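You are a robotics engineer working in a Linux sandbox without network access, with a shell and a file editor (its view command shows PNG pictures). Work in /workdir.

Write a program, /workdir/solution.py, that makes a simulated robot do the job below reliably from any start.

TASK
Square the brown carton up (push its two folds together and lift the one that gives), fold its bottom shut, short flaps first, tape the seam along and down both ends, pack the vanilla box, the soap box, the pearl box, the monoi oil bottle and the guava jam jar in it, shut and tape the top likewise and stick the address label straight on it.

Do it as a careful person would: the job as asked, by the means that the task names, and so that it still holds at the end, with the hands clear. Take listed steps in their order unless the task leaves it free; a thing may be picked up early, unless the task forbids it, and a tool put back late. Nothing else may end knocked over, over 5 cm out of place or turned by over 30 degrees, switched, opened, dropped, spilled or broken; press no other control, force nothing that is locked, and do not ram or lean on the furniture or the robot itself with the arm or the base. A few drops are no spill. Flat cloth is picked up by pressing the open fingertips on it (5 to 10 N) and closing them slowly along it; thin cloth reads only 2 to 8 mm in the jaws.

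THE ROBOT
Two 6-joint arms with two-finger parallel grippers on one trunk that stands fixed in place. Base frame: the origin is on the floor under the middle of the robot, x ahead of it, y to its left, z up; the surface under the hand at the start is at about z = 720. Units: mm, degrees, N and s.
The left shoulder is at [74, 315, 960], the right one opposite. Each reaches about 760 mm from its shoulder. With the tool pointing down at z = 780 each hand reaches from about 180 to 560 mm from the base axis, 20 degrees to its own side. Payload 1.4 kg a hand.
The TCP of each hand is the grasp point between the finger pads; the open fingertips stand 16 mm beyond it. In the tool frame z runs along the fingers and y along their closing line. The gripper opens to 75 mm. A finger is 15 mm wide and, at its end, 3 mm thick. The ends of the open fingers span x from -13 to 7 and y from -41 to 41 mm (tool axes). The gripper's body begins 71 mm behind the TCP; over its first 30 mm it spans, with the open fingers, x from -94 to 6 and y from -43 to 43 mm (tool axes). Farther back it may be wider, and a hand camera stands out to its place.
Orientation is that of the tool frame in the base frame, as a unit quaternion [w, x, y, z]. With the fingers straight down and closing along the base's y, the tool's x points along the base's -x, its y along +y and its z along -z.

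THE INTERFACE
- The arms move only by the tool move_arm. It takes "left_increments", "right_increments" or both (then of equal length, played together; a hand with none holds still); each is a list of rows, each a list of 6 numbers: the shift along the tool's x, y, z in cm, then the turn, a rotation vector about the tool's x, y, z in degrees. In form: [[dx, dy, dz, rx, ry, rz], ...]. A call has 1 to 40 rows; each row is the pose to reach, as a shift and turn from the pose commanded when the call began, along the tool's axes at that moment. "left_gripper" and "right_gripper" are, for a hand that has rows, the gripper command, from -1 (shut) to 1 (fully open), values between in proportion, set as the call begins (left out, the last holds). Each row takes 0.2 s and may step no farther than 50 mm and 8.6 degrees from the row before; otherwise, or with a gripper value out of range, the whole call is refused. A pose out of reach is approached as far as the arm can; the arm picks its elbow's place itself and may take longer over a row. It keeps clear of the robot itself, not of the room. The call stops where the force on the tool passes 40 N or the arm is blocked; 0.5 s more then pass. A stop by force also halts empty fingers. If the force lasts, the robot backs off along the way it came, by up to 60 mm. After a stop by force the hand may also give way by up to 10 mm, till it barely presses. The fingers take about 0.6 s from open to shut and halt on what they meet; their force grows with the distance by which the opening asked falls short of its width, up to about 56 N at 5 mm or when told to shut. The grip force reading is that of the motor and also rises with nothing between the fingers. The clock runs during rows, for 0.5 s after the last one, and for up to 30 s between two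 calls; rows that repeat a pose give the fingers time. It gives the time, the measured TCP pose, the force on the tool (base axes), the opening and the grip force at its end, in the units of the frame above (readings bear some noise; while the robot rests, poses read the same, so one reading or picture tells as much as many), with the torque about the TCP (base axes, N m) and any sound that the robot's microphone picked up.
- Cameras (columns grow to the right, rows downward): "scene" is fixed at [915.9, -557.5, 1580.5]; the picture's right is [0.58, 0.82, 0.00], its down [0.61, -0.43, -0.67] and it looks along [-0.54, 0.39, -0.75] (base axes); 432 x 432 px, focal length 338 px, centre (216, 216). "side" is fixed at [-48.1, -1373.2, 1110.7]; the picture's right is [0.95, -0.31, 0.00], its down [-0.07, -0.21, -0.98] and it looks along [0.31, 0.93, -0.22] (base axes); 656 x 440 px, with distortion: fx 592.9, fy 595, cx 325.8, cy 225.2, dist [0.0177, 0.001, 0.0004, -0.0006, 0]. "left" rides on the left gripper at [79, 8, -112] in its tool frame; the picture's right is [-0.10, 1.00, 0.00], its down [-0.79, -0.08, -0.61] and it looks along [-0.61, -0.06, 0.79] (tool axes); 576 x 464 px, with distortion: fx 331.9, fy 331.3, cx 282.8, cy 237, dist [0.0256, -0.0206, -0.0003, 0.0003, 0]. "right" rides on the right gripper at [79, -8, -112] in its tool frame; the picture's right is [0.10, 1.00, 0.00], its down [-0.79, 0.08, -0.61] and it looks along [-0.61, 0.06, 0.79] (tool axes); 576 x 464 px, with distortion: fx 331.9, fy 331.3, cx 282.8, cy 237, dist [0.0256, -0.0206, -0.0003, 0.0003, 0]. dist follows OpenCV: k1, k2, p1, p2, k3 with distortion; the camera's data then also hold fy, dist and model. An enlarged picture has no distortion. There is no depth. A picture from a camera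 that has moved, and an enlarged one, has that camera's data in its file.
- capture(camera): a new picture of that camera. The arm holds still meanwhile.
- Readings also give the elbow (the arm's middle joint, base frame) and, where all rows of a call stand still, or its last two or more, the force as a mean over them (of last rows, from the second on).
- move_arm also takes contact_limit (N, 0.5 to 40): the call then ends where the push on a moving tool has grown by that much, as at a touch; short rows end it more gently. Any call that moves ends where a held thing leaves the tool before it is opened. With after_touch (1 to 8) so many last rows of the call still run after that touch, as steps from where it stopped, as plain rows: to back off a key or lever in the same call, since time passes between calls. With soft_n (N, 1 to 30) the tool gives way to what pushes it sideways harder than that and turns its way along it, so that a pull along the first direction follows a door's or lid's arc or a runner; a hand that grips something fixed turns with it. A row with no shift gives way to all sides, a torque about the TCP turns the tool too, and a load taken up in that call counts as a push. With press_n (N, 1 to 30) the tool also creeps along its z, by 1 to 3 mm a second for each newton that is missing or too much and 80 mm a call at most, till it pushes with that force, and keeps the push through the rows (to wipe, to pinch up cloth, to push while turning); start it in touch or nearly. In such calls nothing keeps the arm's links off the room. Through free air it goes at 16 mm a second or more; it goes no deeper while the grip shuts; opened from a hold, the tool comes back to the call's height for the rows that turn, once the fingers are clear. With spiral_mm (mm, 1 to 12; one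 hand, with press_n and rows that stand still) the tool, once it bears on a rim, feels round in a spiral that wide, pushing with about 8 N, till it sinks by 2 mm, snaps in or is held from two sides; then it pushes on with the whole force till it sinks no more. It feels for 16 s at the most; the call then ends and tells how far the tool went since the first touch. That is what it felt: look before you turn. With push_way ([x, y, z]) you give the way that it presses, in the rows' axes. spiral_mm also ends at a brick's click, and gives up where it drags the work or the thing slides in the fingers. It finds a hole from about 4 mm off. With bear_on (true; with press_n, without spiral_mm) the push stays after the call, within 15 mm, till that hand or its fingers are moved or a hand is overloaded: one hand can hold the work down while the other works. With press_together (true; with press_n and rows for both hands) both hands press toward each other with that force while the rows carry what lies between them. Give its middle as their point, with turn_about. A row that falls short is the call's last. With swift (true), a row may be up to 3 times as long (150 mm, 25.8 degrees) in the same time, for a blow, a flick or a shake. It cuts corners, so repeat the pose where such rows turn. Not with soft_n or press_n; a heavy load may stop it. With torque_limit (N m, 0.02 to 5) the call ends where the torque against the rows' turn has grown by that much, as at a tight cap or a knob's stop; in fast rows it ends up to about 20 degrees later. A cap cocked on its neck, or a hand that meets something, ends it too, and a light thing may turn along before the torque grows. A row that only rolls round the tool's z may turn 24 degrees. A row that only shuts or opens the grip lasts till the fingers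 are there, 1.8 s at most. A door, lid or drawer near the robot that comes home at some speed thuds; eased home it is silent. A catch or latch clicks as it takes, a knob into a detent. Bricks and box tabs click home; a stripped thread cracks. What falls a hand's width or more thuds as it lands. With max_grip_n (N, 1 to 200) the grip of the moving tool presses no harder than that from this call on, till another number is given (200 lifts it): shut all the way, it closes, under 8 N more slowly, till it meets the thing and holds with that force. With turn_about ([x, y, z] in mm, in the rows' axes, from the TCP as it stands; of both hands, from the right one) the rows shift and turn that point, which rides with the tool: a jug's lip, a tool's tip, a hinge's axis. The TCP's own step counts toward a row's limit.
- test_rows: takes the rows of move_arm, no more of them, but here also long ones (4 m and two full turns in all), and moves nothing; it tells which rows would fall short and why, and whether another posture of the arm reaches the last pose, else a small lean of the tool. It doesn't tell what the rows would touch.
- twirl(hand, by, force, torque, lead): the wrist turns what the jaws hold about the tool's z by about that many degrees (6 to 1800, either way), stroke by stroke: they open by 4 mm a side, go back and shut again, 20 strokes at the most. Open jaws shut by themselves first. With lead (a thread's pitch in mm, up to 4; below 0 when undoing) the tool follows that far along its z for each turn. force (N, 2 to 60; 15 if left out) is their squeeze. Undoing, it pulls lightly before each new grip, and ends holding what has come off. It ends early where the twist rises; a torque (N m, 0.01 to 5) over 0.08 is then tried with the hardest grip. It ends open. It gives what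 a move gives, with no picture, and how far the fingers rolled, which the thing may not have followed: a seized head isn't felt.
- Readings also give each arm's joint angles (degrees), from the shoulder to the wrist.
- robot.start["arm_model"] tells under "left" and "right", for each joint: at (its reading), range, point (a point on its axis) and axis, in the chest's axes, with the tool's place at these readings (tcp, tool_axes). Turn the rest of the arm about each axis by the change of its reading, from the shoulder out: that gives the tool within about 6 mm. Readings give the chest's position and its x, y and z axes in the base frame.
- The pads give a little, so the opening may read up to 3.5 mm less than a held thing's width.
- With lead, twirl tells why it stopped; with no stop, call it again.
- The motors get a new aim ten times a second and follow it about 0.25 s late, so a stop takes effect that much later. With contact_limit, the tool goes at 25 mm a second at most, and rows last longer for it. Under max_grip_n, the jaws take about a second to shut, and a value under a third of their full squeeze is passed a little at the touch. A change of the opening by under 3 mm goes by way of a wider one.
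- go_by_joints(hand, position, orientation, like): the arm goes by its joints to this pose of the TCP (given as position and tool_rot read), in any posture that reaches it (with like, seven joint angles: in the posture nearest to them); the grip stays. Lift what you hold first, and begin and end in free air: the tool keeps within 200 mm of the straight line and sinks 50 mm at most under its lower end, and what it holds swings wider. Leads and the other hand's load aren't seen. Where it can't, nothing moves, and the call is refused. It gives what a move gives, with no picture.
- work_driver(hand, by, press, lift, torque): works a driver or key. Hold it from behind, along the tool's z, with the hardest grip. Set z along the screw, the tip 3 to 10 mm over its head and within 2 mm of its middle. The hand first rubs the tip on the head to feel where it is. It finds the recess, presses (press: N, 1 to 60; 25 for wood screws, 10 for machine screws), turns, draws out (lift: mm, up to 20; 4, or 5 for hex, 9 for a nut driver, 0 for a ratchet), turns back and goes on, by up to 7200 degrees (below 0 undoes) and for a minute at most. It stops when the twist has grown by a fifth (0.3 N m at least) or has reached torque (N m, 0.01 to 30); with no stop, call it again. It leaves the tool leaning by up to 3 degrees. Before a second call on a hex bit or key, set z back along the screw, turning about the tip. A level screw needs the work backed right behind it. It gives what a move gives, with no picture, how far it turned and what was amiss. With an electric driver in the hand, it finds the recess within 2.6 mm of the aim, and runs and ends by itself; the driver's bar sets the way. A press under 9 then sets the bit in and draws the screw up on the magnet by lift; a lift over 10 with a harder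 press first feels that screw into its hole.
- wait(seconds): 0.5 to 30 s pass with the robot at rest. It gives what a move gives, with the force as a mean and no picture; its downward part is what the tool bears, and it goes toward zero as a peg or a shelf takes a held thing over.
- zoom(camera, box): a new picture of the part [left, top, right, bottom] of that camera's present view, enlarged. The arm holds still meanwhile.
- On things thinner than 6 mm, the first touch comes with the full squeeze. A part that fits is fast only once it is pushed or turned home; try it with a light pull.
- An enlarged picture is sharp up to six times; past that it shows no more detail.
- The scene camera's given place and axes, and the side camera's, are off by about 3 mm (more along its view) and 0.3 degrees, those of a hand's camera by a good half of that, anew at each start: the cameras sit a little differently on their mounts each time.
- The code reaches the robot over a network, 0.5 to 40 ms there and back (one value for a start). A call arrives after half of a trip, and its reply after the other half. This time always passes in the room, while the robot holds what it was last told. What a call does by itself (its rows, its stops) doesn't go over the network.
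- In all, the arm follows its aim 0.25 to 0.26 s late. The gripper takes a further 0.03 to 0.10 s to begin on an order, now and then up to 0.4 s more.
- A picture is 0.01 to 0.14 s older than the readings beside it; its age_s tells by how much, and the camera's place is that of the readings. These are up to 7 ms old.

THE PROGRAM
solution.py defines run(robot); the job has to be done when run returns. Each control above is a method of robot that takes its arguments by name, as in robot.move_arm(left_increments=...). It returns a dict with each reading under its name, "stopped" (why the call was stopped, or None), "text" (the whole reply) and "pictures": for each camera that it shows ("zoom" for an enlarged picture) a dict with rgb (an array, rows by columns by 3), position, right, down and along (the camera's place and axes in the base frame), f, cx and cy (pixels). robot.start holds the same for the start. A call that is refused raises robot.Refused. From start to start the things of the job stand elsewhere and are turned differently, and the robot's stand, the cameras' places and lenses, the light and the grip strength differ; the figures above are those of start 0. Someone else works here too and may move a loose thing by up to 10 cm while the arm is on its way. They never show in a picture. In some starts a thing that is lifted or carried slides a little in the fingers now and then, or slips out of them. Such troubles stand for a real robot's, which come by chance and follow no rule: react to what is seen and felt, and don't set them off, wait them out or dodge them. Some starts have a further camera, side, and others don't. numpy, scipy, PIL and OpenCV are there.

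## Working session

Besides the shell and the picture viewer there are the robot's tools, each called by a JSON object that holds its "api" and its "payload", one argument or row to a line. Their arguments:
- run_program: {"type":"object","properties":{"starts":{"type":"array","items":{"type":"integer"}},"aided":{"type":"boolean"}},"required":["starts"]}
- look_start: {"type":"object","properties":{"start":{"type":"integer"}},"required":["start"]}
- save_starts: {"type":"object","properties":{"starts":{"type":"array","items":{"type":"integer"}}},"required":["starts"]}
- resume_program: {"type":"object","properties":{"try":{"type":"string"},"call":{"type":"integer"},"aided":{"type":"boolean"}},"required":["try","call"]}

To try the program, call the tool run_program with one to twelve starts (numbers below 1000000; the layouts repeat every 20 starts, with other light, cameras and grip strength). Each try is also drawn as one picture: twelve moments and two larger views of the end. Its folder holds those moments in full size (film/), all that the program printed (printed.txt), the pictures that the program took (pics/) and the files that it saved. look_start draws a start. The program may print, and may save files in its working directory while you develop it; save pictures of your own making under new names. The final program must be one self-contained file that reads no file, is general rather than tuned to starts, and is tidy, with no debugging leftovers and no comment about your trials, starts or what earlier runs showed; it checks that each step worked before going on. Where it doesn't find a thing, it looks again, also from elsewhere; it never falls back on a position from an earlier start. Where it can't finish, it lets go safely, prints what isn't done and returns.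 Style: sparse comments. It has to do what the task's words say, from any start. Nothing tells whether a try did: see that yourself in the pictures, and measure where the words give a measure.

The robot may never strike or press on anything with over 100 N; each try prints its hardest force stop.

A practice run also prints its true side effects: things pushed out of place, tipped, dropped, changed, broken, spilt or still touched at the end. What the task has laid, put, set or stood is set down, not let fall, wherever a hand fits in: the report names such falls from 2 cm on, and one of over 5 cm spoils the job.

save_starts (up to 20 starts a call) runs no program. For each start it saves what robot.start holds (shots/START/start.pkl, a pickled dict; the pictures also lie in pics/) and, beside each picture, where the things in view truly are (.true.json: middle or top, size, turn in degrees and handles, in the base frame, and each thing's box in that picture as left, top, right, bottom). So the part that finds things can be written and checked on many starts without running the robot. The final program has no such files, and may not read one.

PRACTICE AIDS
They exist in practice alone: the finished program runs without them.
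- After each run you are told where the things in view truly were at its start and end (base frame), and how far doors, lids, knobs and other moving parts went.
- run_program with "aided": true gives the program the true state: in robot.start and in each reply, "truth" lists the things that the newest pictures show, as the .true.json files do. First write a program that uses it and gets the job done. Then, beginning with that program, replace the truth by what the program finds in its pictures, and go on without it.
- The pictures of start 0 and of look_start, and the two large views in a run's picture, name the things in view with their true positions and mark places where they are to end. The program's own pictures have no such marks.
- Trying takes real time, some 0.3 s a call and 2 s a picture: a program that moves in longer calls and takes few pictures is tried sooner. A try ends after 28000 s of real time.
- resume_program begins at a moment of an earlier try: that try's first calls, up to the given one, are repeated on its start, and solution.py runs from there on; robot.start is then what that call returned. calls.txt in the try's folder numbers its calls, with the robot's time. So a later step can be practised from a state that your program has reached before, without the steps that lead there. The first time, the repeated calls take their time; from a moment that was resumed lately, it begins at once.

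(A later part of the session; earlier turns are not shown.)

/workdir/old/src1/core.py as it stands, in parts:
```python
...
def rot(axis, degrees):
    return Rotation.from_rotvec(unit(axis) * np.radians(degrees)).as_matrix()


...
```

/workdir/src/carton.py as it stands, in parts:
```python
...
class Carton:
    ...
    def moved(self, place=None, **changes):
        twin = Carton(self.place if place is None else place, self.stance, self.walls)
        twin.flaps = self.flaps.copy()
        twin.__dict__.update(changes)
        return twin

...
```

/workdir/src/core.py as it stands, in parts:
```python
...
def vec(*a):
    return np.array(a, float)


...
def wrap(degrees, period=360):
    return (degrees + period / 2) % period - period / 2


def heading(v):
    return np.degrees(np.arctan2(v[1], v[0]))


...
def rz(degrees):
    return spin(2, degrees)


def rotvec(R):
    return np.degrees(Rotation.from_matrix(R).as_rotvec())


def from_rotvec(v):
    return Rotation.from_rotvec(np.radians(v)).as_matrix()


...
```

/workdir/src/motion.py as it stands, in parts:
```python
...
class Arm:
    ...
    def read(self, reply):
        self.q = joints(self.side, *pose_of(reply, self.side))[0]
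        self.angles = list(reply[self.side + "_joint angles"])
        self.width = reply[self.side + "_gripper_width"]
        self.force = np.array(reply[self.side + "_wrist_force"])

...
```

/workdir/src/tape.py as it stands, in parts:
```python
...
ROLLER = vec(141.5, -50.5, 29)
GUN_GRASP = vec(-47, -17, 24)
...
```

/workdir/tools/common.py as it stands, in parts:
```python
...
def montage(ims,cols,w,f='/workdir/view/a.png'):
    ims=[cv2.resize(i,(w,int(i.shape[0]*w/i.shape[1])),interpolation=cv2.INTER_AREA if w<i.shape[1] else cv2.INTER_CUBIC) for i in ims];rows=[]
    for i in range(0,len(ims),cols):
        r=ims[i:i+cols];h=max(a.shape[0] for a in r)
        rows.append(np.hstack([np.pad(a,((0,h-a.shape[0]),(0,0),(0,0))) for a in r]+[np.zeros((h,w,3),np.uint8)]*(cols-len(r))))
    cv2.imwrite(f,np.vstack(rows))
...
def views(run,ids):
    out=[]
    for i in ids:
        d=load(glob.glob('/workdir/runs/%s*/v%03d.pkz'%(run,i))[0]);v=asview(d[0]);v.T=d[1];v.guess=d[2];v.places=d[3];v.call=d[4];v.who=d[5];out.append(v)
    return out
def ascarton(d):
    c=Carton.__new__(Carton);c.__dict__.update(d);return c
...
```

```bash
cd /workdir && cat tools/common.py tools/m.py && sed -n 225,315p runs/063_start24/log.txt | cut -c1-200
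```

```text
import pickle,json,glob,sys,os,zlib,time
for _f in 'core body motion see carton eyes things work fold tape pack job'.split():
    if os.path.exists(f'/workdir/src/{_f}.py'): exec(compile(open(f'/workdir/src/{_f}.py').read(),_f+'.py','exec'))
np.set_printoptions(precision=1,suppress=True,linewidth=200)
def start(s): return pickle.load(open(f'/workdir/shots/{s}/start.pkl','rb'))
def truth(s):
    T={}
    for c in ['scene','left','right','side']:
        f=f'/workdir/shots/{s}/pics/000_{c}.true.json'
        if os.path.exists(f):
            for t in json.load(open(f))['things']: T.setdefault(t['name'],t)
    return T
def flat(T):
    if 'brown carton' in T: t=T['brown carton'];return vec(*t['centre'][:2],t['yaw']+90)
    t=T['brown carton back wall'];a=t['axis'];yaw=np.degrees(np.arctan2(-a[1],-a[0]))
    return vec(*(vec(*t['centre'])+rz(yaw)@vec(0,170,-10))[:2],yaw)
def load(f): return pickle.loads(zlib.decompress(open(f,'rb').read()))
def asview(d):
    v=View.__new__(View);v.__dict__.update(d);v.maps={};return v
def montage(ims,cols,w,f='/workdir/view/a.png'):
    ims=[cv2.resize(i,(w,int(i.shape[0]*w/i.shape[1])),interpolation=cv2.INTER_AREA if w<i.shape[1] else cv2.INTER_CUBIC) for i in ims];rows=[]
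    for i in range(0,len(ims),cols):
        r=ims[i:i+cols];h=max(a.shape[0] for a in r)
        rows.append(np.hstack([np.pad(a,((0,h-a.shape[0]),(0,0),(0,0))) for a in r]+[np.zeros((h,w,3),np.uint8)]*(cols-len(r))))
    cv2.imwrite(f,np.vstack(rows))
def draw(v,blocks=None,text='',only=None):
    im=v.rgb[:,:,::-1].copy();im[v.clear==0]=im[v.clear==0]*.6+[70,0,70]
    if blocks is not None:
        e=Edges(v,blocks,only).match(5)
        for u,o,h in zip(e.uv,e.outer,e.hits(2.5)): cv2.circle(im,(int(u[0]*8),int(u[1]*8)),12,((0,255,0) if h else (0,0,255)) if o else ((255,255,0) if h else (255,0,255)),-1,cv2.LINE_AA,3)
    cv2.putText(im,text,(4,22),0,.7,(0,255,255),2);return im
GUNS={0:(424,-371,10),1:(374,-421,10),5:(435,-401,17)}
def trueplace(T,name):
    t=T.get({'label':'address label','tape gun':'blue tape gun'}.get(name,name))
    return None if t is None else vec(*t['centre'][:2],t['yaw']+90*(name=='label'))
def drawthing(im,v,name,place,col=(0,255,255)):
    for sh,pts in KINDS[name].parts: cv2.polylines(im,[cv2.convexHull(np.int32(8*v.project(stood(pts+TABLE*Z,place[None])[0])))],True,col,1,cv2.LINE_AA,3)
def views(run,ids):
    out=[]
    for i in ids:
        d=load(glob.glob('/workdir/runs/%s*/v%03d.pkz'%(run,i))[0]);v=asview(d[0]);v.T=d[1];v.guess=d[2];v.places=d[3];v.call=d[4];v.who=d[5];out.append(v)
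    return out
def ascarton(d):
    c=Carton.__new__(Carton);c.__dict__.update(d);return c
def trueflaps(T,c):
    out=np.full(4,np.nan)
    for n,t in T.items():
        if n.endswith('flap') and t['pivot'][2]>c.centre[2]+20:
            d=vec(*t['pivot'])-c.centre;out[np.argmax([unit(d*[1,1,0])@c.outward(k) for k in range(4)])]=t['now']
    return out
def groups(run):
    V=views(run,sorted(int(f[-7:-4]) for f in glob.glob('/workdir/runs/%s*/v*.pkz'%run)));G=[]
    for v in V:
        if 'see_carton' not in v.who or 'look' in v.who: continue
        if v.name=='scene':G.append([v])
        elif G:G[-1].append(v)
    return G
#!/usr/bin/env python3
"""montage: m.py RUN(or 'last') pattern cols width [slice]"""
import sys,glob,cv2,numpy as np,os
run=sys.argv[1]
run=sorted(glob.glob('/workdir/runs/*'))[-1] if run=='last' else sorted(glob.glob(f'/workdir/runs/{run}*'))[-1]
fs=[]
for pat in sys.argv[2].split(','): fs+=sorted(glob.glob(f'{run}/{pat}'))
fs=[f for f in fs if f.endswith(('.png','.jpg'))]
cols=int(sys.argv[3]);w=int(sys.argv[4])
if len(sys.argv)>5: fs=eval('fs['+sys.argv[5]+']') if ':' in sys.argv[5] else [fs[i] for i in eval('['+sys.argv[5]+']')]
ims=[]
if not fs: cv2.imwrite("/workdir/view/a.png",np.zeros((8,8,3),np.uint8));sys.exit("no pictures")
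for f in fs:
    im=cv2.imread(f);h=int(im.shape[0]*w/im.shape[1])
    im=cv2.resize(im,(w,h),interpolation=cv2.INTER_AREA if w<im.shape[1] else cv2.INTER_CUBIC)
    cv2.putText(im,os.path.basename(f)[:-4],(3,14),0,0.45,(0,255,255),1);ims.append(im)
rows=[]
for i in range(0,len(ims),cols):
    r=ims[i:i+cols];h=max(a.shape[0] for a in r)
    r=[np.pad(a,((0,h-a.shape[0]),(0,0),(0,0))) for a in r]+[np.zeros((h,w,3),np.uint8)]*(cols-len(r))
    rows.append(np.hstack(r))
cv2.imwrite('/workdir/view/a.png',np.vstack(rows));print(run,len(fs),np.vstack(rows).shape)
m238 t433 shut_long/travel r e-1,0,1 F-3,3,-1 
  choose plan_straddle/plan_beside ['0', '55', '-76'] 27
m239 t438 arrive/travel l e-2,2,1 F-1,-3,1 
  SAW v63 83/87 legs [ 413.5 -134.3   -0.3] w94 88,90,88,89 0,0,0,0 off 5 
m242 t442 seal/shut_long l e-2,-2,-4 F0,-3,1 
m243 t442 shut_long/settle l e1,1,-1 F0,2,-3 
m244 t443 shut_long/settle l e2,-4,6 F0,-3,1 
m245 t444 seal/shut_long l e1,0,2 F0,-4,1 
m246 t445 seal/shut_long l e1,0,3 F0,0,-1 
m247 t447 seal/shut_long l e1,-1,5 F0,-1,1 
m248 t448 seal/shut_long l e-3,0,-6 F0,2,12 L80 
  choose fetch_gun/plan_slant ['28'] 22
m249 t449 arrive/travel r e-2,-1,2 F-1,1,2 
  find tape gun [ 520.4 -427.9   11. ] 0.55 v[64]
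m251 t451 fetch_gun/pick r e-2,-1,2 F-3,1,1 
m252 t452 pick/settle r e0,1,0 F-2,0,1 
m253 t453 fetch_gun/pick r e0,1,0 F-1,1,1 
m254 t453 pick/settle r e0,0,0 F-3,1,0 
  grip right 22.0
m257 t457 fetch_gun/pick r e1,1,-4 F1,0,-5 w22 blue=518,-426,784,11,0
m258 t458 fetch_gun/pick r e0,0,-5 F-2,1,-6 w22 blue=518,-426,843,11,0
m260 t465 fetch_gun/travel r e-2,2,0 F4,-2,-2 w22 blue=540,-133,1113,-1,90
m264 t467 tape/roll l e-3,0,-5 F1,1,12 L80 r e-2,1,2 F-4,1,-5 w22 blue=563,-133,1094,-1,90
m265 t467 tape/settle r e0,0,2 F-3,1,-5 w22 
m266 t468 tape/settle r e3,0,-5 F7,-1,-1 w22 blue=567,-135,1086,-1,90
m267 t470 tape/roll l e-3,0,-5 F-1,2,12 L80 r e7,-2,-10 F5,0,-3 w22 blue=573,-136,1015,-3,89
  ! 471.9 ['heard: rip']
m268 t471 tape/roll l e6,5,-3 F-2,0,10 r e-2,1,-9 F6,-1,-4 w22 blue=564,-136,1015,-2,90 brow=389,-31,865,-172,90
m269 t473 tape/roll l e7,5,-3 F-2,0,11 r e-3,1,-9 F6,-1,-3 w22 blue=552,-136,1050,-1,90
m270 t476 tape/roll l e3,2,-5 F0,0,12 L81 r e3,-2,-1 F3,-2,-1 w22 blue=498,-137,1079,-1,90 brow=396,-31,861,-172,90
m271 t477 tape/roll l e3,2,-5 F0,1,12 L81 r e4,-2,-4 F3,-1,6 w22 
  ! 479.2 ['heard: snap']
m272 t479 tape/roll l e3,3,-6 F-1,2,11 r e1,-1,-4 F3,-1,6 w22 blue=442,-137,1080,-1,90
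m273 t481 seal/tape l e1,-2,3 F0,-3,0 
m274 t485 home/travel l e0,-1,0 F0,0,-2 
  ! 489.1 ['heard: rip']
m275 t489 tape/roll r e0,-1,-3 F2,-1,4 w22 blue=308,-135,1078,0,90
  choose plan_pin/plan_beside ['-90', '46'] 10
m276 t493 tape/travel l e1,0,3 F-1,1,0 
m277 t494 seal/tape l e4,-6,-1 F2,-2,2 
  ! 496.8 ['heard: rip']
m278 t496 tape/roll l e-4,-1,-7 F0,0,14 L95 r e3,-2,-3 F1,0,3 w22 blue=267,-135,1076,-1,90
m279 t498 tape/roll l e-4,-1,-7 F1,0,14 L95 r e3,-2,-4 F1,-1,4 w22 blue=253,-135,1076,-2,89
m280 t498 tape/roll l e-4,-1,-7 F1,0,13 L95 r e3,-2,-4 F1,-1,3 w22 
m281 t502 tape/roll l e-4,-1,-7 F2,-1,13 L95 r e1,1,-3 F-2,0,-4 w22 blue=194,-115,1037,-7,83
  ! 503.3 ['heard: rip']
m282 t503 tape/roll l e-27,-2,-6 F0,1,13 L83 r e5,0,-4 F-4,1,-4 w22 blue=197,-116,1036,-7,82
  ! 505.1 ['heard: rip']
m283 t505 tape/roll l e-28,-2,-6 F1,0,13 L83 r e7,-3,-5 F-3,-2,-2 w22 blue=190,-120,993,-8,82
  ! 507.4 ['heard: rip, snap']
m284 t507 tape/roll l e-28,-3,-6 F2,0,13 L83 r e2,0,-2 F-8,0,-3 w22 blue=240,-114,1018,-14,82
m285 t510 tape/roll l e-20,-1,-7 F0,1,14 L89 r e3,0,-2 F0,-1,-6 w22 blue=212,-115,1105,-13,83
m287 t512 seal/tape l e-4,-5,5 F-5,2,-2 
m288 t520 arrive/travel r e-3,-2,1 F-3,2,-3 w22 blue=517,-424,848,10,0
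m289 t521 tape/put r e-2,-2,2 F0,0,-4 w22 blue=518,-424,770,10,0
m290 t522 lower/settle r e0,1,-1 F-1,0,-4 w22 blue=521,-422,768,10,0
m291 t523 put/lower r e-2,1,2 F-1,-1,4 w22 blue=519,-421,749,10,0
m293 t527 tape/put r e1,2,-4 F2,-1,-1 
m294 t529 home/travel r e0,1,0 F1,0,0 
m295 t533 home/travel l e-1,-3,0 F1,1,1 
  SAW v71 80/85 legs [ 401.4 -123.3    7.8] w93 89,76,89,41 0,0,0,1 off 16 
m297 t537 arrive/travel r e0,-1,0 F0,1,2 
== ck06 call 299 t537 cpu 20 01:36:59
== 6 turn_over
  choose approach/plan ['439', '-40', '0'] 14
m300 t543 arrive/travel r e-1,-1,1 F-2,2,0 
m301 t547 arrive/travel l e2,1,-1 F0,-1,0 
  SAW v76 87 legs [ 399.7 -122.8    7.8] w94 88,87,91,41 2,0,1,-1 off 2 
m305 t549 turn_carton/follow l e2,0,0 F-1,1,2 r e-2,0,1 F0,-2,1 
m306 t550 turn_carton/settle l e-2,2,-3 F1,0,-2 r e0,0,-1 F0,-1,1 
m307 t551 turn_carton/settle l e1,-3,4 F-1,2,-2 
m308 t552 turn_carton/follow l e4,1,5 F-1,2,1 r e2,-4,-1 F1,-3,0 brow=401,-36,861,-172,90 ftf=1
m309 t553 turn_carton/follow l e3,-2,7 F-4,11,2 r e-1,-1,-1 F1,-11,0 
  ! 555.6 ['stopped in row 5 (left hand): the arm was blocked (hand on something outside); the commanded pose is now the measured one']
m310 t555 turn_carton/follow l e0,0,0 F0,2,-1 r e0,0,0 F-1,0,-1 brow=390,-37,861,-169,90
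  ! 558.1 ['stopped in row 7 (left hand): the arm was blocked (hand on something outside); the commanded pose is now the measured one']
m311 t558 turn_carton/follow l e0,0,0 F0,1,0 r e0,0,0 F0,0,0 brow=372,-30,861,-162,90
m312 t560 turn_carton/follow l e-8,-36,42 F-1,0,-1 r e-24,32,19 F-2,0,0 brow=369,-49,861,-159,90
m313 t562 turn_carton/follow l e-6,-34,37 F-2,0,1 r e-22,31,19 F-3,1,0 
m314 t563 turn_carton/follow l e-6,-30,32 F-3,0,0 r e-17,29,27 F-1,-1,4 
m315 t565 turn_carton/follow l e-7,-30,29 F0,0,0 r e-4,27,44 F2,-2,6 brow=364,-40,861,-159,90 ftf=3
m316 t567 turn_carton/follow l e-6,-29,29 F-2,-1,0 r e-8,27,43 F2,-1,4 brow=341,-15,861,-164,90
m317 t569 turn_carton/follow l e-2,-20,83 F-4,13,11 r e5,18,141 F-6,-13,30 L131 brow=341,-2,861,-165,90 ftf=9
  ! 571.5 ['stopped in row 6 (right hand): the force on the tool passed its limit at 41 N (the readings are from after the stop); the commanded pose is now the measured one']
m318 t571 turn_carton/follow l e0,0,0 F0,1,1 r e0,0,0 F0,-3,2 brow=336,0,861,-166,90 ftf=2
  ! 575.3 ['stopped in row 14 (right hand): the arm was blocked (hand on something outside); the commanded pose is now the measured one']
m319 t575 turn_carton/follow l e0,0,0 F0,0,0 r e0,0,0 F0,0,0 brow=332,-14,861,-163,90
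m320 t576 turn_carton/follow l e0,1,-1 F0,0,0 r e36,-7,91 F1,-6,23 L105 brow=344,-51,898,-163,104
m322 t585 arrive/travel l e1,0,2 F0,-1,-1 
m324 t588 home/travel l e0,-1,-1 F1,1,1 
m325 t597 arrive/travel r e3,10,-22 F2,0,0 brow=266,17,860,-151,89
```

```bash
cd /workdir && grep -n '== ' runs/063_start24/log.txt | head -20; sed -n 128,225p runs/063_start24/log.txt | cut -c1-200
```

```text
2:== 0 survey
38:== ck01 call 50 t76 cpu 22 01:24:27
39:== 1 square
69:== ck02 call 81 t152 cpu 3 01:26:16
70:== 2 stand_up
96:== ck03 call 110 t193 cpu 4 01:27:40
97:== 3 fold_short
119:== ck04 call 135 t248 cpu 5 01:29:34
120:== 4 to_taping
135:== ck05 call 149 t275 cpu 3 01:30:34
136:== 5 seal
287:== ck06 call 299 t537 cpu 20 01:36:59
288:== 6 turn_over
m141 t261 drag/settle r e0,0,0 F3,3,2 
m142 t262 bring/drag r e-1,1,2 F2,2,2 
  grip right 2.7
m144 t271 bring/drag r e-3,1,-1 F-4,-3,-3 brow=418,-42,875,-179,94 fbf=-3 lbf=89 rbf=92
m145 t272 bring/drag r e1,3,3 F1,2,2 brow=423,-44,862,-180,90 fbf=1
m147 t275 bring/drag r e-1,-1,5 F-2,-2,-2 
  SAW v46 87 legs [ 417.6 -133.3    0.2] w92 -2,96,1,94 -2,2,0,-1 off 7 
== ck05 call 149 t275 cpu 3 01:30:34
== 5 seal
  choose plan/plan_flaps ['0', '0', '0'] 99
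  choose plan/plan_flaps ['0', '0', '0'] 95
m150 t279 arrive/travel r e0,0,0 F2,-1,2 
m151 t283 arrive/travel l e0,1,0 F0,2,-1 
  SAW v49 92 legs [ 416.1 -133.4    1.1] w93 -1,96,0,92 -1,0,1,0 off 2 
m155 t285 crease_long/come_to_flaps l e1,1,0 F0,0,1 r e-1,-1,0 F1,-1,1 
m156 t285 come_to_flaps/settle l e-1,0,-1 F0,0,0 
m157 t286 crease_long/come_to_flaps l e0,0,0 F1,1,0 r e-1,-1,-1 F3,0,1 
m158 t287 crease_long/fold_long l e-1,-7,3 F0,5,1 r e-4,7,-1 F2,-6,0 brow=422,-44,866,180,91 bbf=5 fbf=13
m159 t288 crease_long/fold_long l e-1,-6,3 F-2,8,1 r e-4,6,-1 F2,-6,1 btf=2 fbf=16
m160 t289 crease_long/fold_long l e0,0,-3 F-1,7,1 r e-4,6,-1 F2,-6,0 brow=424,-47,861,179,90 fbf=24
m161 t290 crease_long/fold_long l e-1,0,-1 F-1,6,2 r e-4,6,-1 F1,-5,0 fbf=36
m162 t291 crease_long/fold_long l e-2,-3,0 F1,4,4 r e-4,6,-1 F0,-4,0 fbf=52
m163 t292 crease_long/fold_long l e-2,-4,-3 F1,2,6 r e-3,5,-1 F1,-2,1 bbf=3 fbf=71
m164 t293 crease_long/fold_long l e-2,-4,-4 F1,-1,6 r e-3,4,-1 F1,0,0 brow=424,-43,861,179,90 bbf=1 fbf=90 ftf=3
m165 t295 shut_long/crease_long l e-4,-2,-7 F0,0,10 L96 r e-1,-1,-2 F1,-2,1 
m166 t296 crease_long/fold_long l e-5,-3,-7 F-1,3,14 L96 r e-3,6,0 F2,-5,1 bbf=13
m167 t297 crease_long/fold_long l e-5,-1,-7 F-1,2,14 L95 r e-3,4,1 F1,-6,4 brow=424,-39,861,179,90 bbf=19 ftf=6
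m168 t298 crease_long/fold_long l e-5,-1,-7 F0,3,15 L95 r e-3,4,1 F1,-5,4 bbf=29
m169 t299 crease_long/fold_long l e-5,-1,-7 F-1,2,14 L95 r e-3,5,1 F0,-4,4 bbf=42
m170 t300 crease_long/fold_long l e-5,0,-7 F0,1,11 L95 r e-2,6,2 F1,-2,5 bbf=55
m171 t301 crease_long/fold_long l e-5,0,-7 F1,0,10 L95 r e-2,6,0 F1,-1,5 bbf=71
m172 t302 crease_long/fold_long l e-4,-2,-6 F1,-1,13 L96 r e-1,5,-3 F2,1,5 brow=424,-42,861,179,90 bbf=90 ftf=4
m174 t326 shut_long/crease_long l e0,-2,-3 F2,-2,0 r e0,1,1 F-2,0,-3 bbf=53 fbf=53 ftf=2
m175 t327 shut_long/travel r e0,0,0 F-1,1,1 
  choose plan_straddle/plan_beside ['0', '55', '-76'] 27
m176 t331 arrive/travel l e1,1,1 F-1,4,-2 
  SAW v51 82/83 legs [ 414.6 -133.9   -0.8] w93 54,87,53,91 -1,0,0,0 off 6 
m179 t335 seal/shut_long l e1,0,-5 F1,0,0 
m180 t335 shut_long/settle l e1,1,0 F0,-1,1 
m181 t337 seal/shut_long l e1,0,2 F2,-2,1 
m182 t338 seal/shut_long l e-3,3,-2 F0,1,3 bbf=65 fbf=63
m183 t339 seal/shut_long l e-7,9,-8 F0,1,8 brow=424,-45,861,179,90 bbf=87 fbf=80
m184 t340 seal/shut_long l e-5,7,-4 F1,0,14 bbf=90 fbf=87 lbf=90
  choose fetch_gun/plan_slant ['40'] 15
m185 t341 arrive/travel r e1,0,0 F1,0,1 
  find tape gun [ 529.3 -424.7   11.4] 0.59 v[52]
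m187 t343 fetch_gun/pick r e-1,-1,1 F-2,2,0 
m188 t343 pick/settle r e2,0,0 F-2,0,2 
m189 t344 pick/settle r e-2,1,-2 F2,-1,-1 
m190 t345 fetch_gun/pick r e-2,1,-1 F0,0,2 
m191 t346 pick/settle r e1,1,1 F-2,1,1 
m192 t347 pick/settle r e0,-1,0 F0,0,0 
  grip right 21.9
m195 t350 fetch_gun/pick r e-2,0,-5 F1,0,-6 w21 blue=522,-423,783,11,1
m196 t351 fetch_gun/pick r e0,-1,-3 F0,0,-6 w21 blue=524,-424,845,11,1
m198 t357 fetch_gun/travel r e-2,-1,-2 F-2,1,-6 w21 blue=539,-136,1113,-7,89
m202 t359 tape/roll l e-4,7,-4 F0,1,13 r e0,1,2 F-3,1,-5 w21 blue=563,-134,1096,-7,90
m203 t359 tape/settle r e2,0,-3 F2,0,-4 w21 blue=565,-135,1092,-7,90
m204 t360 tape/settle r e0,-1,-6 F5,0,-2 w21 blue=562,-136,1087,-9,89
m205 t362 tape/roll l e-4,7,-4 F0,0,13 r e4,0,-4 F5,0,-4 w21 blue=570,-137,1024,-7,90
  ! 364.1 ['heard: rip']
m206 t364 tape/roll l e6,9,-2 F-1,-1,13 r e-4,2,-3 F4,1,-5 w21 blue=564,-137,1026,-7,90 brow=415,-45,868,179,90
  ! 365.6 ['heard: rip']
m207 t365 tape/roll l e6,9,-1 F-2,0,13 r e-5,-1,-2 F7,0,-2 w21 blue=551,-139,1060,-8,90 brow=412,-45,870,179,90
m208 t368 tape/roll l e1,7,-4 F1,1,13 L81 r e0,-2,1 F2,0,-3 w21 blue=493,-137,1083,-7,90 brow=424,-45,861,179,90
  ! 369.5 ['heard: snap, rip']
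m209 t369 tape/roll l e0,6,-4 F0,1,12 L80 r e-2,-3,-5 F3,-1,5 w21 blue=491,-137,1079,-8,89 fbf=90
  ! 371.3 ['heard: rip']
m210 t371 tape/roll l e2,7,-5 F0,1,12 r e-6,0,-5 F2,1,6 w21 blue=434,-133,1080,-3,90
m211 t373 seal/tape l e-1,1,2 F-1,-3,2 
m212 t377 home/travel l e1,-1,0 F1,0,-1 
  ! 381.4 ['heard: rip, rip, rip']
m213 t381 tape/roll r e-5,-1,-4 F2,-1,5 w21 blue=302,-135,1077,1,90
  choose plan_pin/plan_beside ['-90', '46'] 3
m214 t385 tape/travel l e1,0,2 F-3,2,-2 
m215 t387 seal/tape l e4,-6,-1 F2,-2,1 
  ! 389.6 ['heard: rip']
m216 t389 tape/roll l e-4,-1,-7 F1,-1,13 L93 r e-1,-2,-5 F1,0,2 w21 blue=263,-137,1076,2,89
m217 t390 tape/roll l e-4,-1,-7 F1,-1,14 L93 r e-11,-7,-32 F-1,2,-6 w21 blue=236,-144,1041,-5,87
m218 t391 tape/roll l e-4,-1,-7 F0,-1,13 L93 r e-10,-7,-38 F-1,1,-4 w21 blue=241,-145,1035,-7,86
m219 t395 tape/roll l e-4,-1,-7 F1,-1,13 L92 r e0,-1,-5 F0,1,-3 w21 blue=192,-122,1036,-3,82
m220 t396 tape/roll l e-26,-1,-6 F0,0,12 L81 r e19,-2,7 F-1,-1,-4 w21 blue=212,-125,1053,-5,82
m221 t397 tape/roll l e-27,-1,-6 F0,0,13 L81 r e23,-3,30 F0,-2,0 w21 blue=208,-128,1038,-4,85
m222 t400 tape/roll l e-28,-2,-6 F2,0,13 L80 r e32,1,31 F0,1,-3 w21 blue=276,-113,1065,-6,83
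  ! 403.7 ['heard: rip']
m223 t403 tape/roll l e-20,1,-7 F-1,0,14 L86 r e1,-1,-4 F-2,1,-5 w21 blue=208,-117,1104,-9,82
m225 t405 seal/tape l e-4,-3,5 F-4,2,-2 
  ! 413.7 ['heard: snap']
m226 t413 arrive/travel r e-3,0,0 F0,0,-3 w21 blue=515,-425,848,10,0
m227 t415 tape/put r e-2,0,2 F0,0,-3 w21 blue=516,-425,770,10,0
m228 t415 lower/settle r e0,0,0 F-3,1,-2 w21 blue=519,-424,769,10,0
m229 t417 put/lower r e-1,-2,1 F1,0,3 w21 blue=518,-425,749,10,1
m231 t420 tape/put r e2,1,-4 F2,0,0 
m232 t422 home/travel r e-1,0,1 F0,1,-1 
m233 t427 home/travel l e0,-1,0 F2,0,2 
  SAW v59 84/85 legs [ 414.2 -139.4    0.5] w93 87,70,90,90 1,2,0,1 off 11 
m235 t430 arrive/travel r e-1,-1,1 F1,1,1 
m238 t433 shut_long/travel r e-1,0,1 F-3,3,-1 
```

```bash
cd /workdir && cat tools/t31.py; for s in 22 25 29; do echo "--- $s"; grep -n 'tape/\|heard\|  ! \|== ' runs/063_start$s/log.txt | grep -v 'tape/put\|tape/travel\|tape/settle' | awk '/== 5 seal/{p=1} /== 6 /{p=0} /== 11 seal/{p=1} /== 12 /{p=0} p' | sed 's/tape.roll //; s/ w2[12]//; s/^[0-9]*://' | cut -c1-140 | head -52; done
```

```text
exec(open('tools/common.py').read())
S=[(r,asview(a),asview(b)) for r,a,b in pickle.load(open('tools/gunviews.pkl','rb'))]
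HP=vec(-94,-15,29)
def nominal(b):
    c=ascarton(b.guess);hold=gun_hold(28);pose=roller_pose(c,hold,((5,0),(-5,0)),*OVER_END);return (pose[0]-3*Z,pose[1]),hold
def gunpose(pose,hold): return pose[0]+pose[1]@hold[0],pose[1]@hold[1]
def truepose(b):
    t=b.T['blue tape gun'];p,R=gunpose(*nominal(b));c,h=vec(*t['centre']),vec(*t['handles'][0])
    d=unit(h-c);d0=unit(R@(HP-vec(0,0,29)));ax=np.cross(d0,d);R=from_rotvec(np.degrees(ax))@R
    return c-R@vec(0,0,29),R
if __name__=='__main__':
  ims=[]
  for r,a,b in S:
    t=b.T['blue tape gun'];p,R=gunpose(*nominal(b));print(r,t['centre'],t['handles'],t['yaw'],t['tilt'],'local handle',R.T@(vec(*t['handles'][0])-vec(*t['centre'])),'nominal',p+R@vec(0,0,29))
  r,a,b=S[7];p,R=truepose(b);im=cv2.resize(b.rgb[:,:,::-1],None,fx=2,fy=2,interpolation=cv2.INTER_CUBIC)
  for x in range(-40,171,20):
    for y in range(-80,61,20):
        u=(b.project(p+R@vec(x,y,0))+.5)*2;cv2.circle(im,(int(u[0]),int(u[1])),3 if x and y else 5,(0,0,255) if x%100 else (0,255,0),-1)
  print(im.shape);cv2.imwrite('view/a.png',im[100:1150,200:1000])
--- 22
== 5 seal
m200 t374 l e-3,-1,-2 F-2,0,14 r e-2,0,1 F-3,0,-6 blue=563,-76,1090,-3,89
m202 t377 l e-3,-1,-1 F1,0,13 r e5,0,-9 F3,0,-4 blue=572,-78,1012,-4,89
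  ! 378.5 ['heard: rip']
m203 t378 l e7,4,-1 F0,-1,12 r e1,2,-8 F6,1,-4 
  ! 380.1 ['heard: rip']
m204 t380 l e7,4,-1 F-1,-1,13 r e1,1,-7 F7,1,-4 blue=560,-79,1049,-5,89
m205 t382 l e2,3,-2 F1,0,14 r e4,-1,2 F3,0,-2 blue=510,-80,1079,-3,89
  ! 383.8 ['heard: rip']
m206 t383 l e2,3,-2 F1,2,12 r e4,-1,-1 F2,0,6 
  ! 385.6 ['heard: rip']
m207 t385 l e3,3,-2 F0,2,12 r e0,1,1 F4,-1,6 blue=453,-82,1080,2,90
  ! 387.7 ['heard: rip']
  ! 394.5 ['heard: rip, rip, rip']
m210 t394 r e0,1,2 F2,1,5 blue=320,-91,1077,7,90
  ! 402.7 ['heard: rip']
m213 t402 l e-5,3,-6 F0,0,14 L85 r e2,-1,2 F2,-1,3 blue=279,-98,1075,6,89
m214 t403 l e-5,3,-6 F0,0,14 L85 r e1,-1,1 F2,-1,3 blue=262,-99,1075,7,89
m215 t404 l e-5,3,-6 F1,0,15 L85 r e0,-1,1 F-1,0,3 
m216 t408 l e-5,2,-6 F0,-1,14 L85 r e0,0,-1 F0,0,-4 blue=208,-104,1035,8,89
  ! 409.2 ['heard: rip']
m217 t409 l e-27,-4,-6 F1,-1,13 L84 r e4,-1,0 F-5,0,-4 
  ! 411.0 ['heard: rip']
m218 t411 l e-27,-4,-6 F2,0,14 L84 r e5,-2,-2 F-3,-2,-4 blue=203,-108,992,7,89
  ! 413.4 ['heard: snap']
m219 t413 l e-30,-4,-6 F0,0,14 L82 r e5,0,-1 F-8,-1,-4 blue=255,-98,1015,6,89
m220 t416 l e-16,-2,-6 F-2,0,14 L84 r e3,1,2 F0,0,-5 blue=224,-99,1104,7,89
== ck06 call 235 t443 cpu 11 01:34:11
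== 11 seal
m515 t919 l e-4,-2,-3 F0,0,14 r e-1,0,3 F-3,1,-5 blue=589,-45,1007,0,89
  ! 923.1 ['heard: rip']
m518 t923 l e-4,-2,-3 F1,0,15 r e1,1,-7 F3,0,-4 blue=592,-46,929,2,90
m519 t924 l e8,2,-3 F-1,3,12 r e-2,3,-6 F6,2,-4 
  ! 925.8 ['heard: rip']
m520 t925 l e8,2,-3 F-1,2,13 r e-1,1,-6 F7,1,-5 blue=582,-48,964,2,90
m521 t928 l e5,0,-3 F1,0,15 r e2,-1,3 F4,1,-3 blue=531,-54,994,2,89
  ! 929.6 ['heard: rip']
m522 t929 l e4,0,-3 F1,0,16 r e1,0,0 F4,0,4 
  ! 931.4 ['heard: rip, rip']
m523 t931 l e5,1,-3 F-1,1,14 r e-4,0,1 F1,1,5 blue=471,-60,996,9,90
  ! 940.6 ['heard: rip, rip']
m526 t940 r e-2,-1,2 F2,1,4 blue=342,-82,993,14,90
  ! 948.1 ['heard: rip']
m529 t948 l e-8,4,-6 F-1,1,14 L88 r e1,-1,0 F2,0,2 blue=303,-90,991,15,89
  ! 949.2 ['heard: rip']
m530 t949 l e-8,4,-6 F-1,1,15 L88 r e2,-1,0 F3,0,3 blue=288,-92,990,13,88
m531 t950 l e-8,4,-6 F-1,1,14 L88 r e2,-1,0 F2,-1,2 blue=285,-90,990,13,87
m532 t953 l e-8,4,-6 F0,1,14 L88 r e-2,0,-1 F-2,1,-3 blue=228,-89,948,10,82
  ! 954.8 ['heard: rip']
m533 t954 l e-26,-4,-6 F1,0,12 L84 r e-1,-1,-1 F-5,-1,-3 
  ! 956.6 ['heard: rip, snap, rip']
m534 t956 l e-26,-4,-6 F-1,0,14 L84 r e1,-1,-3 F-4,-2,-2 blue=222,-94,904,10,82
--- 25
== 5 seal
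m198 t359 l e-1,7,-3 F-1,-1,14 r e-2,1,2 F-6,0,-7 blue=577,-88,1096,-1,90
m200 t362 l e0,7,-3 F0,0,14 r e3,0,-9 F5,-1,-4 blue=585,-90,1017,-1,90
  ! 363.4 ['heard: rip']
m201 t363 l e11,13,-3 F1,1,11 r e0,2,-8 F11,0,-2 
  ! 365.0 ['heard: rip']
m202 t365 l e12,13,-3 F-1,0,13 r e2,-1,-9 F7,0,-3 blue=573,-95,1052,-2,90 brow=425,-19,861,-177,90
m203 t367 l e7,11,-3 F0,1,12 L80 r e6,-1,-1 F3,-1,-2 blue=520,-94,1080,-1,90
  ! 368.8 ['heard: rip']
m204 t368 l e7,10,-4 F0,2,12 L80 r e5,-1,-4 F2,0,5 
  ! 370.5 ['heard: rip']
m205 t370 l e7,10,-4 F0,1,12 r e1,1,-3 F2,1,6 blue=462,-96,1080,3,90
  ! 379.3 ['heard: rip, rip']
m208 t379 r e0,-1,0 F2,0,4 blue=327,-109,1078,7,90
  ! 387.5 ['heard: rip']
m211 t387 l e-4,0,-5 F0,-1,15 L92 r e3,-1,-1 F2,1,2 blue=287,-114,1076,7,89
m212 t388 l e-4,0,-5 F2,0,14 L92 r e3,-1,-1 F1,0,3 blue=275,-115,1076,7,89
m213 t389 l e-4,0,-5 F1,-1,14 L92 r e4,-1,-1 F2,0,2 
m214 t392 l e-5,-1,-5 F1,-2,14 L92 r e2,-1,2 F1,0,-4 blue=218,-121,1041,10,90
  ! 393.9 ['heard: rip']
m215 t393 l e-27,-5,-5 F-1,1,14 L85 r e4,-1,2 F-4,0,-4 
  ! 395.7 ['heard: rip']
m216 t395 l e-28,-5,-5 F0,-1,13 L85 r e3,-1,4 F-3,0,-3 blue=210,-123,1001,9,89
  ! 398.1 ['heard: snap']
m217 t398 l e-30,-7,-5 F2,-1,15 L84 r e5,-1,1 F-6,0,-4 blue=263,-115,1020,7,89
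m218 t401 l e-20,-4,-5 F0,0,14 L89 r e3,-1,0 F-1,0,-5 blue=233,-118,1106,8,89
m259 t465 l e-2,1,-3 F0,0,13 r e-2,0,2 F-5,1,-7 blue=574,-90,1093,8,93
m262 t469 l e-2,1,-3 F0,0,12 r e4,0,-8 F6,-1,-2 blue=582,-92,1011,11,92
  ! 470.6 ['heard: rip']
m263 t470 l e9,7,-3 F0,0,10 r e-2,2,-9 F5,0,-5 blue=578,-92,1010,13,93 brow=418,-19,861,-176,90
  ! 472.1 ['heard: rip']
m264 t472 l e9,7,-3 F0,0,11 r e-1,0,-7 F8,0,-3 blue=568,-95,1046,8,92
m265 t474 l e5,4,-3 F1,0,12 r e5,-1,4 F2,0,-2 blue=516,-97,1078,4,92
  ! 475.9 ['heard: rip']
m266 t475 l e5,4,-3 F1,0,13 r e11,-5,-10 F4,1,0 blue=523,-103,1067,-3,89
  ! 477.6 ['heard: rip']
m267 t477 l e5,4,-3 F1,2,10 r e17,-8,-35 F6,1,-4 blue=476,-115,1042,-7,87 brow=349,-27,861,-177,90
  ! 479.8 ['heard: snap']
m270 t486 r e29,-6,-11 F11,2,-1 blue=362,-123,1069,1,87 brow=279,-27,886,-178,90
m273 t494 l e-38,36,-69 F-1,1,1 r e35,-8,-5 F10,0,-1 blue=327,-128,1079,2,85 brow=280,-27,881,-178,90
m274 t495 l e-38,36,-69 F0,0,1 r e39,-8,-2 F10,1,0 blue=313,-129,1086,3,84 brow=279,-27,887,-178,90
m275 t496 l e-38,36,-69 F0,1,1 r e40,-8,1 F10,1,1 w23 blue=300,-130,1093,3,84 brow=277,-27,893,-178,90
  ! 500.0 ['heard: rip']
m276 t500 l e-35,38,-70 F-1,1,-1 r e3,0,11 F0,0,-2 blue=220,-123,1051,10,90 brow=290,-29,861,-169,90
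m277 t501 l e-51,34,-68 F2,1,0 r e14,-2,6 F-1,1,-3 blue=232,-126,1048,6,86 brow=283,-33,861,-167,90 ftf=1
  ! 502.9 ['heard: rip']
m278 t502 l e-51,34,-69 F1,1,0 r e17,-2,20 F0,0,1 blue=227,-128,1028,6,85
  ! 505.3 ['heard: rip']
m279 t505 l e-52,34,-69 F3,0,2 r e25,-1,29 F-2,0,0 blue=294,-116,1060,8,87
  ! 508.7 ['heard: rip']
m280 t508 l e-43,38,-73 F-2,0,0 r e1,-1,3 F-2,2,-7 blue=228,-120,1101,9,90
  ! 516.4 ['heard: snap']
--- 29
== 5 seal
m204 t377 l e-4,-3,-1 F-1,-1,13 r e-1,1,2 F-3,0,-6 blue=561,-60,1097,12,93
m206 t380 l e-4,-3,-1 F0,0,12 r e5,-2,-13 F5,0,-4 blue=570,-62,1015,18,93
  ! 382.1 ['heard: rip']
m207 t382 l e6,4,-2 F0,1,11 r e0,0,-10 F8,-1,-4 blue=565,-63,1016,21,93 brow=399,25,861,-174,90
  ! 383.7 ['heard: rip']
m208 t383 l e6,4,-1 F-1,0,11 r e2,-1,-9 F9,-1,-4 blue=556,-64,1052,16,93
m209 t386 l e3,2,-2 F0,0,13 r e3,-2,1 F3,0,-3 blue=500,-68,1079,10,93
  ! 387.4 ['heard: rip']
m210 t387 l e3,2,-2 F-1,0,14 r e5,-2,-6 F5,0,3 blue=503,-69,1076,8,92 rbf=91
  ! 389.2 ['heard: rip']
m211 t389 l e4,2,-2 F0,0,12 r e2,-1,-4 F2,-1,6 blue=447,-69,1080,13,93
  ! 397.7 ['heard: rip, rip, rip']
m214 t397 r e-1,-2,-2 F3,0,5 blue=310,-78,1077,17,94
  ! 405.5 ['heard: rip']
m217 t405 l e0,2,-3 F-2,1,13 L84 r e2,-2,-3 F1,0,3 blue=270,-82,1075,17,93
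  ! 406.7 ['heard: rip']
m218 t406 l e0,2,-3 F-2,0,13 L84 r e4,0,-3 F2,-1,4 blue=255,-81,1074,16,92
m219 t407 l e0,2,-3 F-1,0,14 L84 r e4,0,-4 F1,0,1 blue=252,-79,1074,14,91
m220 t410 l e0,2,-4 F-2,0,14 L84 r e0,-1,-5 F-1,1,-6 blue=195,-74,1032,10,85
  ! 412.0 ['heard: rip']
m221 t412 l e-23,-3,-4 F1,-1,14 L87 r e3,-1,-5 F-5,1,-5 
  ! 413.8 ['heard: rip']
m222 t413 l e-23,-3,-4 F0,0,16 L87 r e4,-1,-6 F-3,-1,-3 blue=189,-77,988,9,84
  ! 416.2 ['heard: snap']
m223 t416 l e-28,-3,-4 F1,0,16 L85 r e0,-1,-3 F-6,0,-4 blue=236,-61,1014,7,86
m224 t419 l e-11,-3,-4 F-1,0,14 L82 r e3,1,-3 F-1,0,-6 blue=213,-62,1096,11,88
== ck06 call 238 t449 cpu 11 01:34:23
== 11 seal
m529 t926 l e-2,-1,-3 F1,0,13 r e-2,1,1 F-4,1,-5 blue=591,-51,1011,18,95
m532 t930 l e-2,-1,-3 F0,0,13 r e1,1,-13 F4,0,-4 blue=597,-54,928,27,95
m533 t931 l e6,3,-2 F-1,0,11 r e-1,2,-11 F7,2,-4 blue=596,-54,931,27,95
  ! 933.2 ['heard: rip']
m534 t933 l e7,3,-3 F-1,0,12 r e1,1,-12 F8,1,-4 blue=587,-56,964,22,95
m535 t935 l e4,1,-3 F0,0,14 r e4,-2,-2 F0,0,-4 blue=536,-63,995,13,94
  ! 937.0 ['heard: rip']
m536 t937 l e4,1,-3 F0,1,13 r e4,-1,-5 F0,0,3 
  ! 938.8 ['heard: rip']
m537 t938 l e6,2,-3 F0,0,13 r e-1,1,-4 F2,1,4 blue=477,-67,997,23,96
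  ! 947.5 ['heard: snap']
m540 t947 r e0,0,-2 F3,0,4 blue=346,-89,994,25,95
m543 t955 l e-5,2,-4 F-1,0,14 L92 r e2,0,-4 F2,1,1 blue=306,-97,992,24,94
m544 t956 l e-5,2,-4 F-1,1,15 L92 r e2,1,-5 F2,1,2 blue=292,-99,991,25,94
  ! 957.2 ['heard: rip']
m545 t957 l e-5,2,-4 F0,2,15 L92 r e3,0,-4 F2,0,3 
m546 t960 l e-5,2,-4 F0,1,14 L92 r e1,1,-1 F-2,1,-4 blue=232,-96,954,17,86
m547 t961 l e-22,-4,-4 F-1,1,12 L88 r e3,0,-1 F-5,1,-3 
  ! 963.4 ['heard: rip']
m548 t963 l e-22,-4,-4 F0,0,14 L88 r e4,-2,-4 F-3,-1,-3 blue=226,-101,910,17,85
  ! 965.8 ['heard: snap']
m549 t965 l e-24,-5,-4 F1,1,13 L87 r e2,-1,-4 F-8,-1,-3 blue=273,-83,932,14,87
m550 t969 l e-15,-1,-4 F-2,0,14 L89 r e-1,-1,-4 F0,0,-6 blue=243,-88,1019,14,87
```

```bash
cd /workdir && cat > tools/t40.py <<'E'
exec(open('tools/common.py').read())
from scipy.optimize import least_squares
HP=vec(-94,-15,0)
def gun_true(t,R0):
    c,h=vec(*t['centre']),vec(*t['handles'][0])
    def f(r):
        R=from_rotvec(r)@R0
        return np.r_[R@HP-(h-c),np.degrees(np.arccos(R[2,2]))-t['tilt'],wrap(heading(R[:,0])-t['yaw'])*np.hypot(*R[:2,0])]
    s=least_squares(f,np.zeros(3));R=from_rotvec(s.x)@R0
    return c-R@vec(0,0,29),R,abs(s.fun).max()
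def carton_true(T,c):
    t=T['brown carton'];p=vec(*t['centre']);yaw=t['yaw'];yaw=c.yaw+wrap(yaw-c.yaw,180)
    b=rz(yaw)@Y;s=np.sign((p-c.centre)@b)
    return c.moved(np.r_[(p-s*87*b)[:2],yaw])
def gunviews(runs):
    for r in runs:
        V=views(r,sorted(int(f[-7:-4]) for f in glob.glob('/workdir/runs/%s/v*.pkz'%r)))
        for k,v in enumerate(V):
            if 'see_gun' in v.who and v.name=='right': yield r,V[k-2],V[k-1],v,V[k+1],V[k+2],V[k+3]
if __name__=='__main__':
  for r,a,b,v,l,s,e in gunviews(['063_start22','063_start24','063_start25','063_start29']):
    pose,hold,w,aim=v.arms['right'];p,R=pose[0]+pose[1]@hold[0],pose[1]@hold[1]
    pt,Rt,res=gun_true(s.T['blue tape gun'],R);c=ascarton(v.guess);ct=carton_true(s.T,c)
    print(r,v.id,'roller err',(pt+Rt@ROLLER-p-R@ROLLER)@rz(c.yaw),'grip err',(pt+Rt@GUN_GRASP-p-R@GUN_GRASP)@rz(c.yaw),'rot(gun)',rotvec(R.T@Rt),'res %.1f'%res,'carton err',(ct.centre-c.centre)@rz(c.yaw),'%.1f'%(ct.yaw-c.yaw),'w %.1f'%w)
E
OMP_NUM_THREADS=1 python3 tools/t40.py
```

```text
063_start22 54 roller err [ 1.8  2.8 -4.2] grip err [-1.4  5.1 -5.1] rot(gun) [-1.2 -0.4  1. ] res 0.3 carton err [ 4.6 -2.5  0. ] 0.7 w 21.7
063_start22 126 roller err [ 0.7  2.2 -6.4] grip err [-0.6  4.8 -6.9] rot(gun) [-1.6 -0.5  0.4] res 0.2 carton err [-1.4 -3.1  0. ] 0.6 w 22.0
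063_start24 55 roller err [ 1.5 -3.2  2.5] grip err [-3.3 -0.6  1.2] rot(gun) [-0.9 -0.5  1.5] res 0.1 carton err [7.8 2.  0. ] -0.2 w 21.9
063_start24 67 roller err [ 1.3 -0.4 -0.1] grip err [-0.7 -0.  -0.6] rot(gun) [-0.4 -0.   0.6] res 0.5 carton err [9.  2.3 0. ] -0.7 w 22.0
063_start25 52 roller err [1.  1.5 0.6] grip err [-1.   1.5  0.1] rot(gun) [ 0.3 -0.   0.6] res 0.5 carton err [ 4.3 -1.7  0. ] 0.0 w 21.9
063_start25 63 roller err [ 0.7  9.7 -1.2] grip err [-2.6  1.4 -1.9] rot(gun) [-1.2  2.8  0.8] res 0.7 carton err [ 5.3 -0.1  0. ] 0.0 w 21.7
063_start25 74 roller err [6.1 1.4 1. ] grip err [ 1.1  1.3 -0.3] rot(gun) [-0.9  0.2  1.5] res 0.5 carton err [6.6 0.3 0. ] -0.2 w 21.7
063_start29 55 roller err [0.3 4.5 1.4] grip err [-2.2 -4.7  0.9] rot(gun) [-0.1  2.8  0.8] res 0.3 carton err [4.4 1.  0. ] 0.3 w 21.7
063_start29 128 roller err [ 2.7 12.6  0.4] grip err [-1.9 -3.7 -0.6] rot(gun) [-1.1  5.2  1. ] res 0.1 carton err [-0.4 -0.   0. ] 0.3 w 21.8
063_start29 140 roller err [ 5.9 13.1  1.6] grip err [ 1.  -3.   0.4] rot(gun) [1.7 4.7 1.1] res 0.5 carton err [ 0.9 -1.6  0. ] -0.7 w 21.7
063_start29 150 roller err [ 5.5 15.1  1.3] grip err [ 1.  -2.8  0.1] rot(gun) [0.6 5.4 1. ] res 0.4 carton err [-0.  0.  0.] 0.2 w 21.7
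```

```bash
cd /workdir && cat > /tmp/a.py <<'E'
exec(open('tools/t40.py').read().split("if __name__")[0])
G=list(gunviews(['063_start22','063_start29']))
ims=[]
for g in (G[0],G[3]):
    for v in g[1:]:
        im=v.rgb[:,:,::-1].copy();cv2.putText(im,'%s %d %s'%(g[0][-2:],v.id,v.name),(4,22),0,.7,(0,255,255),2);ims.append(im)
montage(ims,6,330)
E
OMP_NUM_THREADS=1 python3 /tmp/a.py
```

```text
(no output)
```

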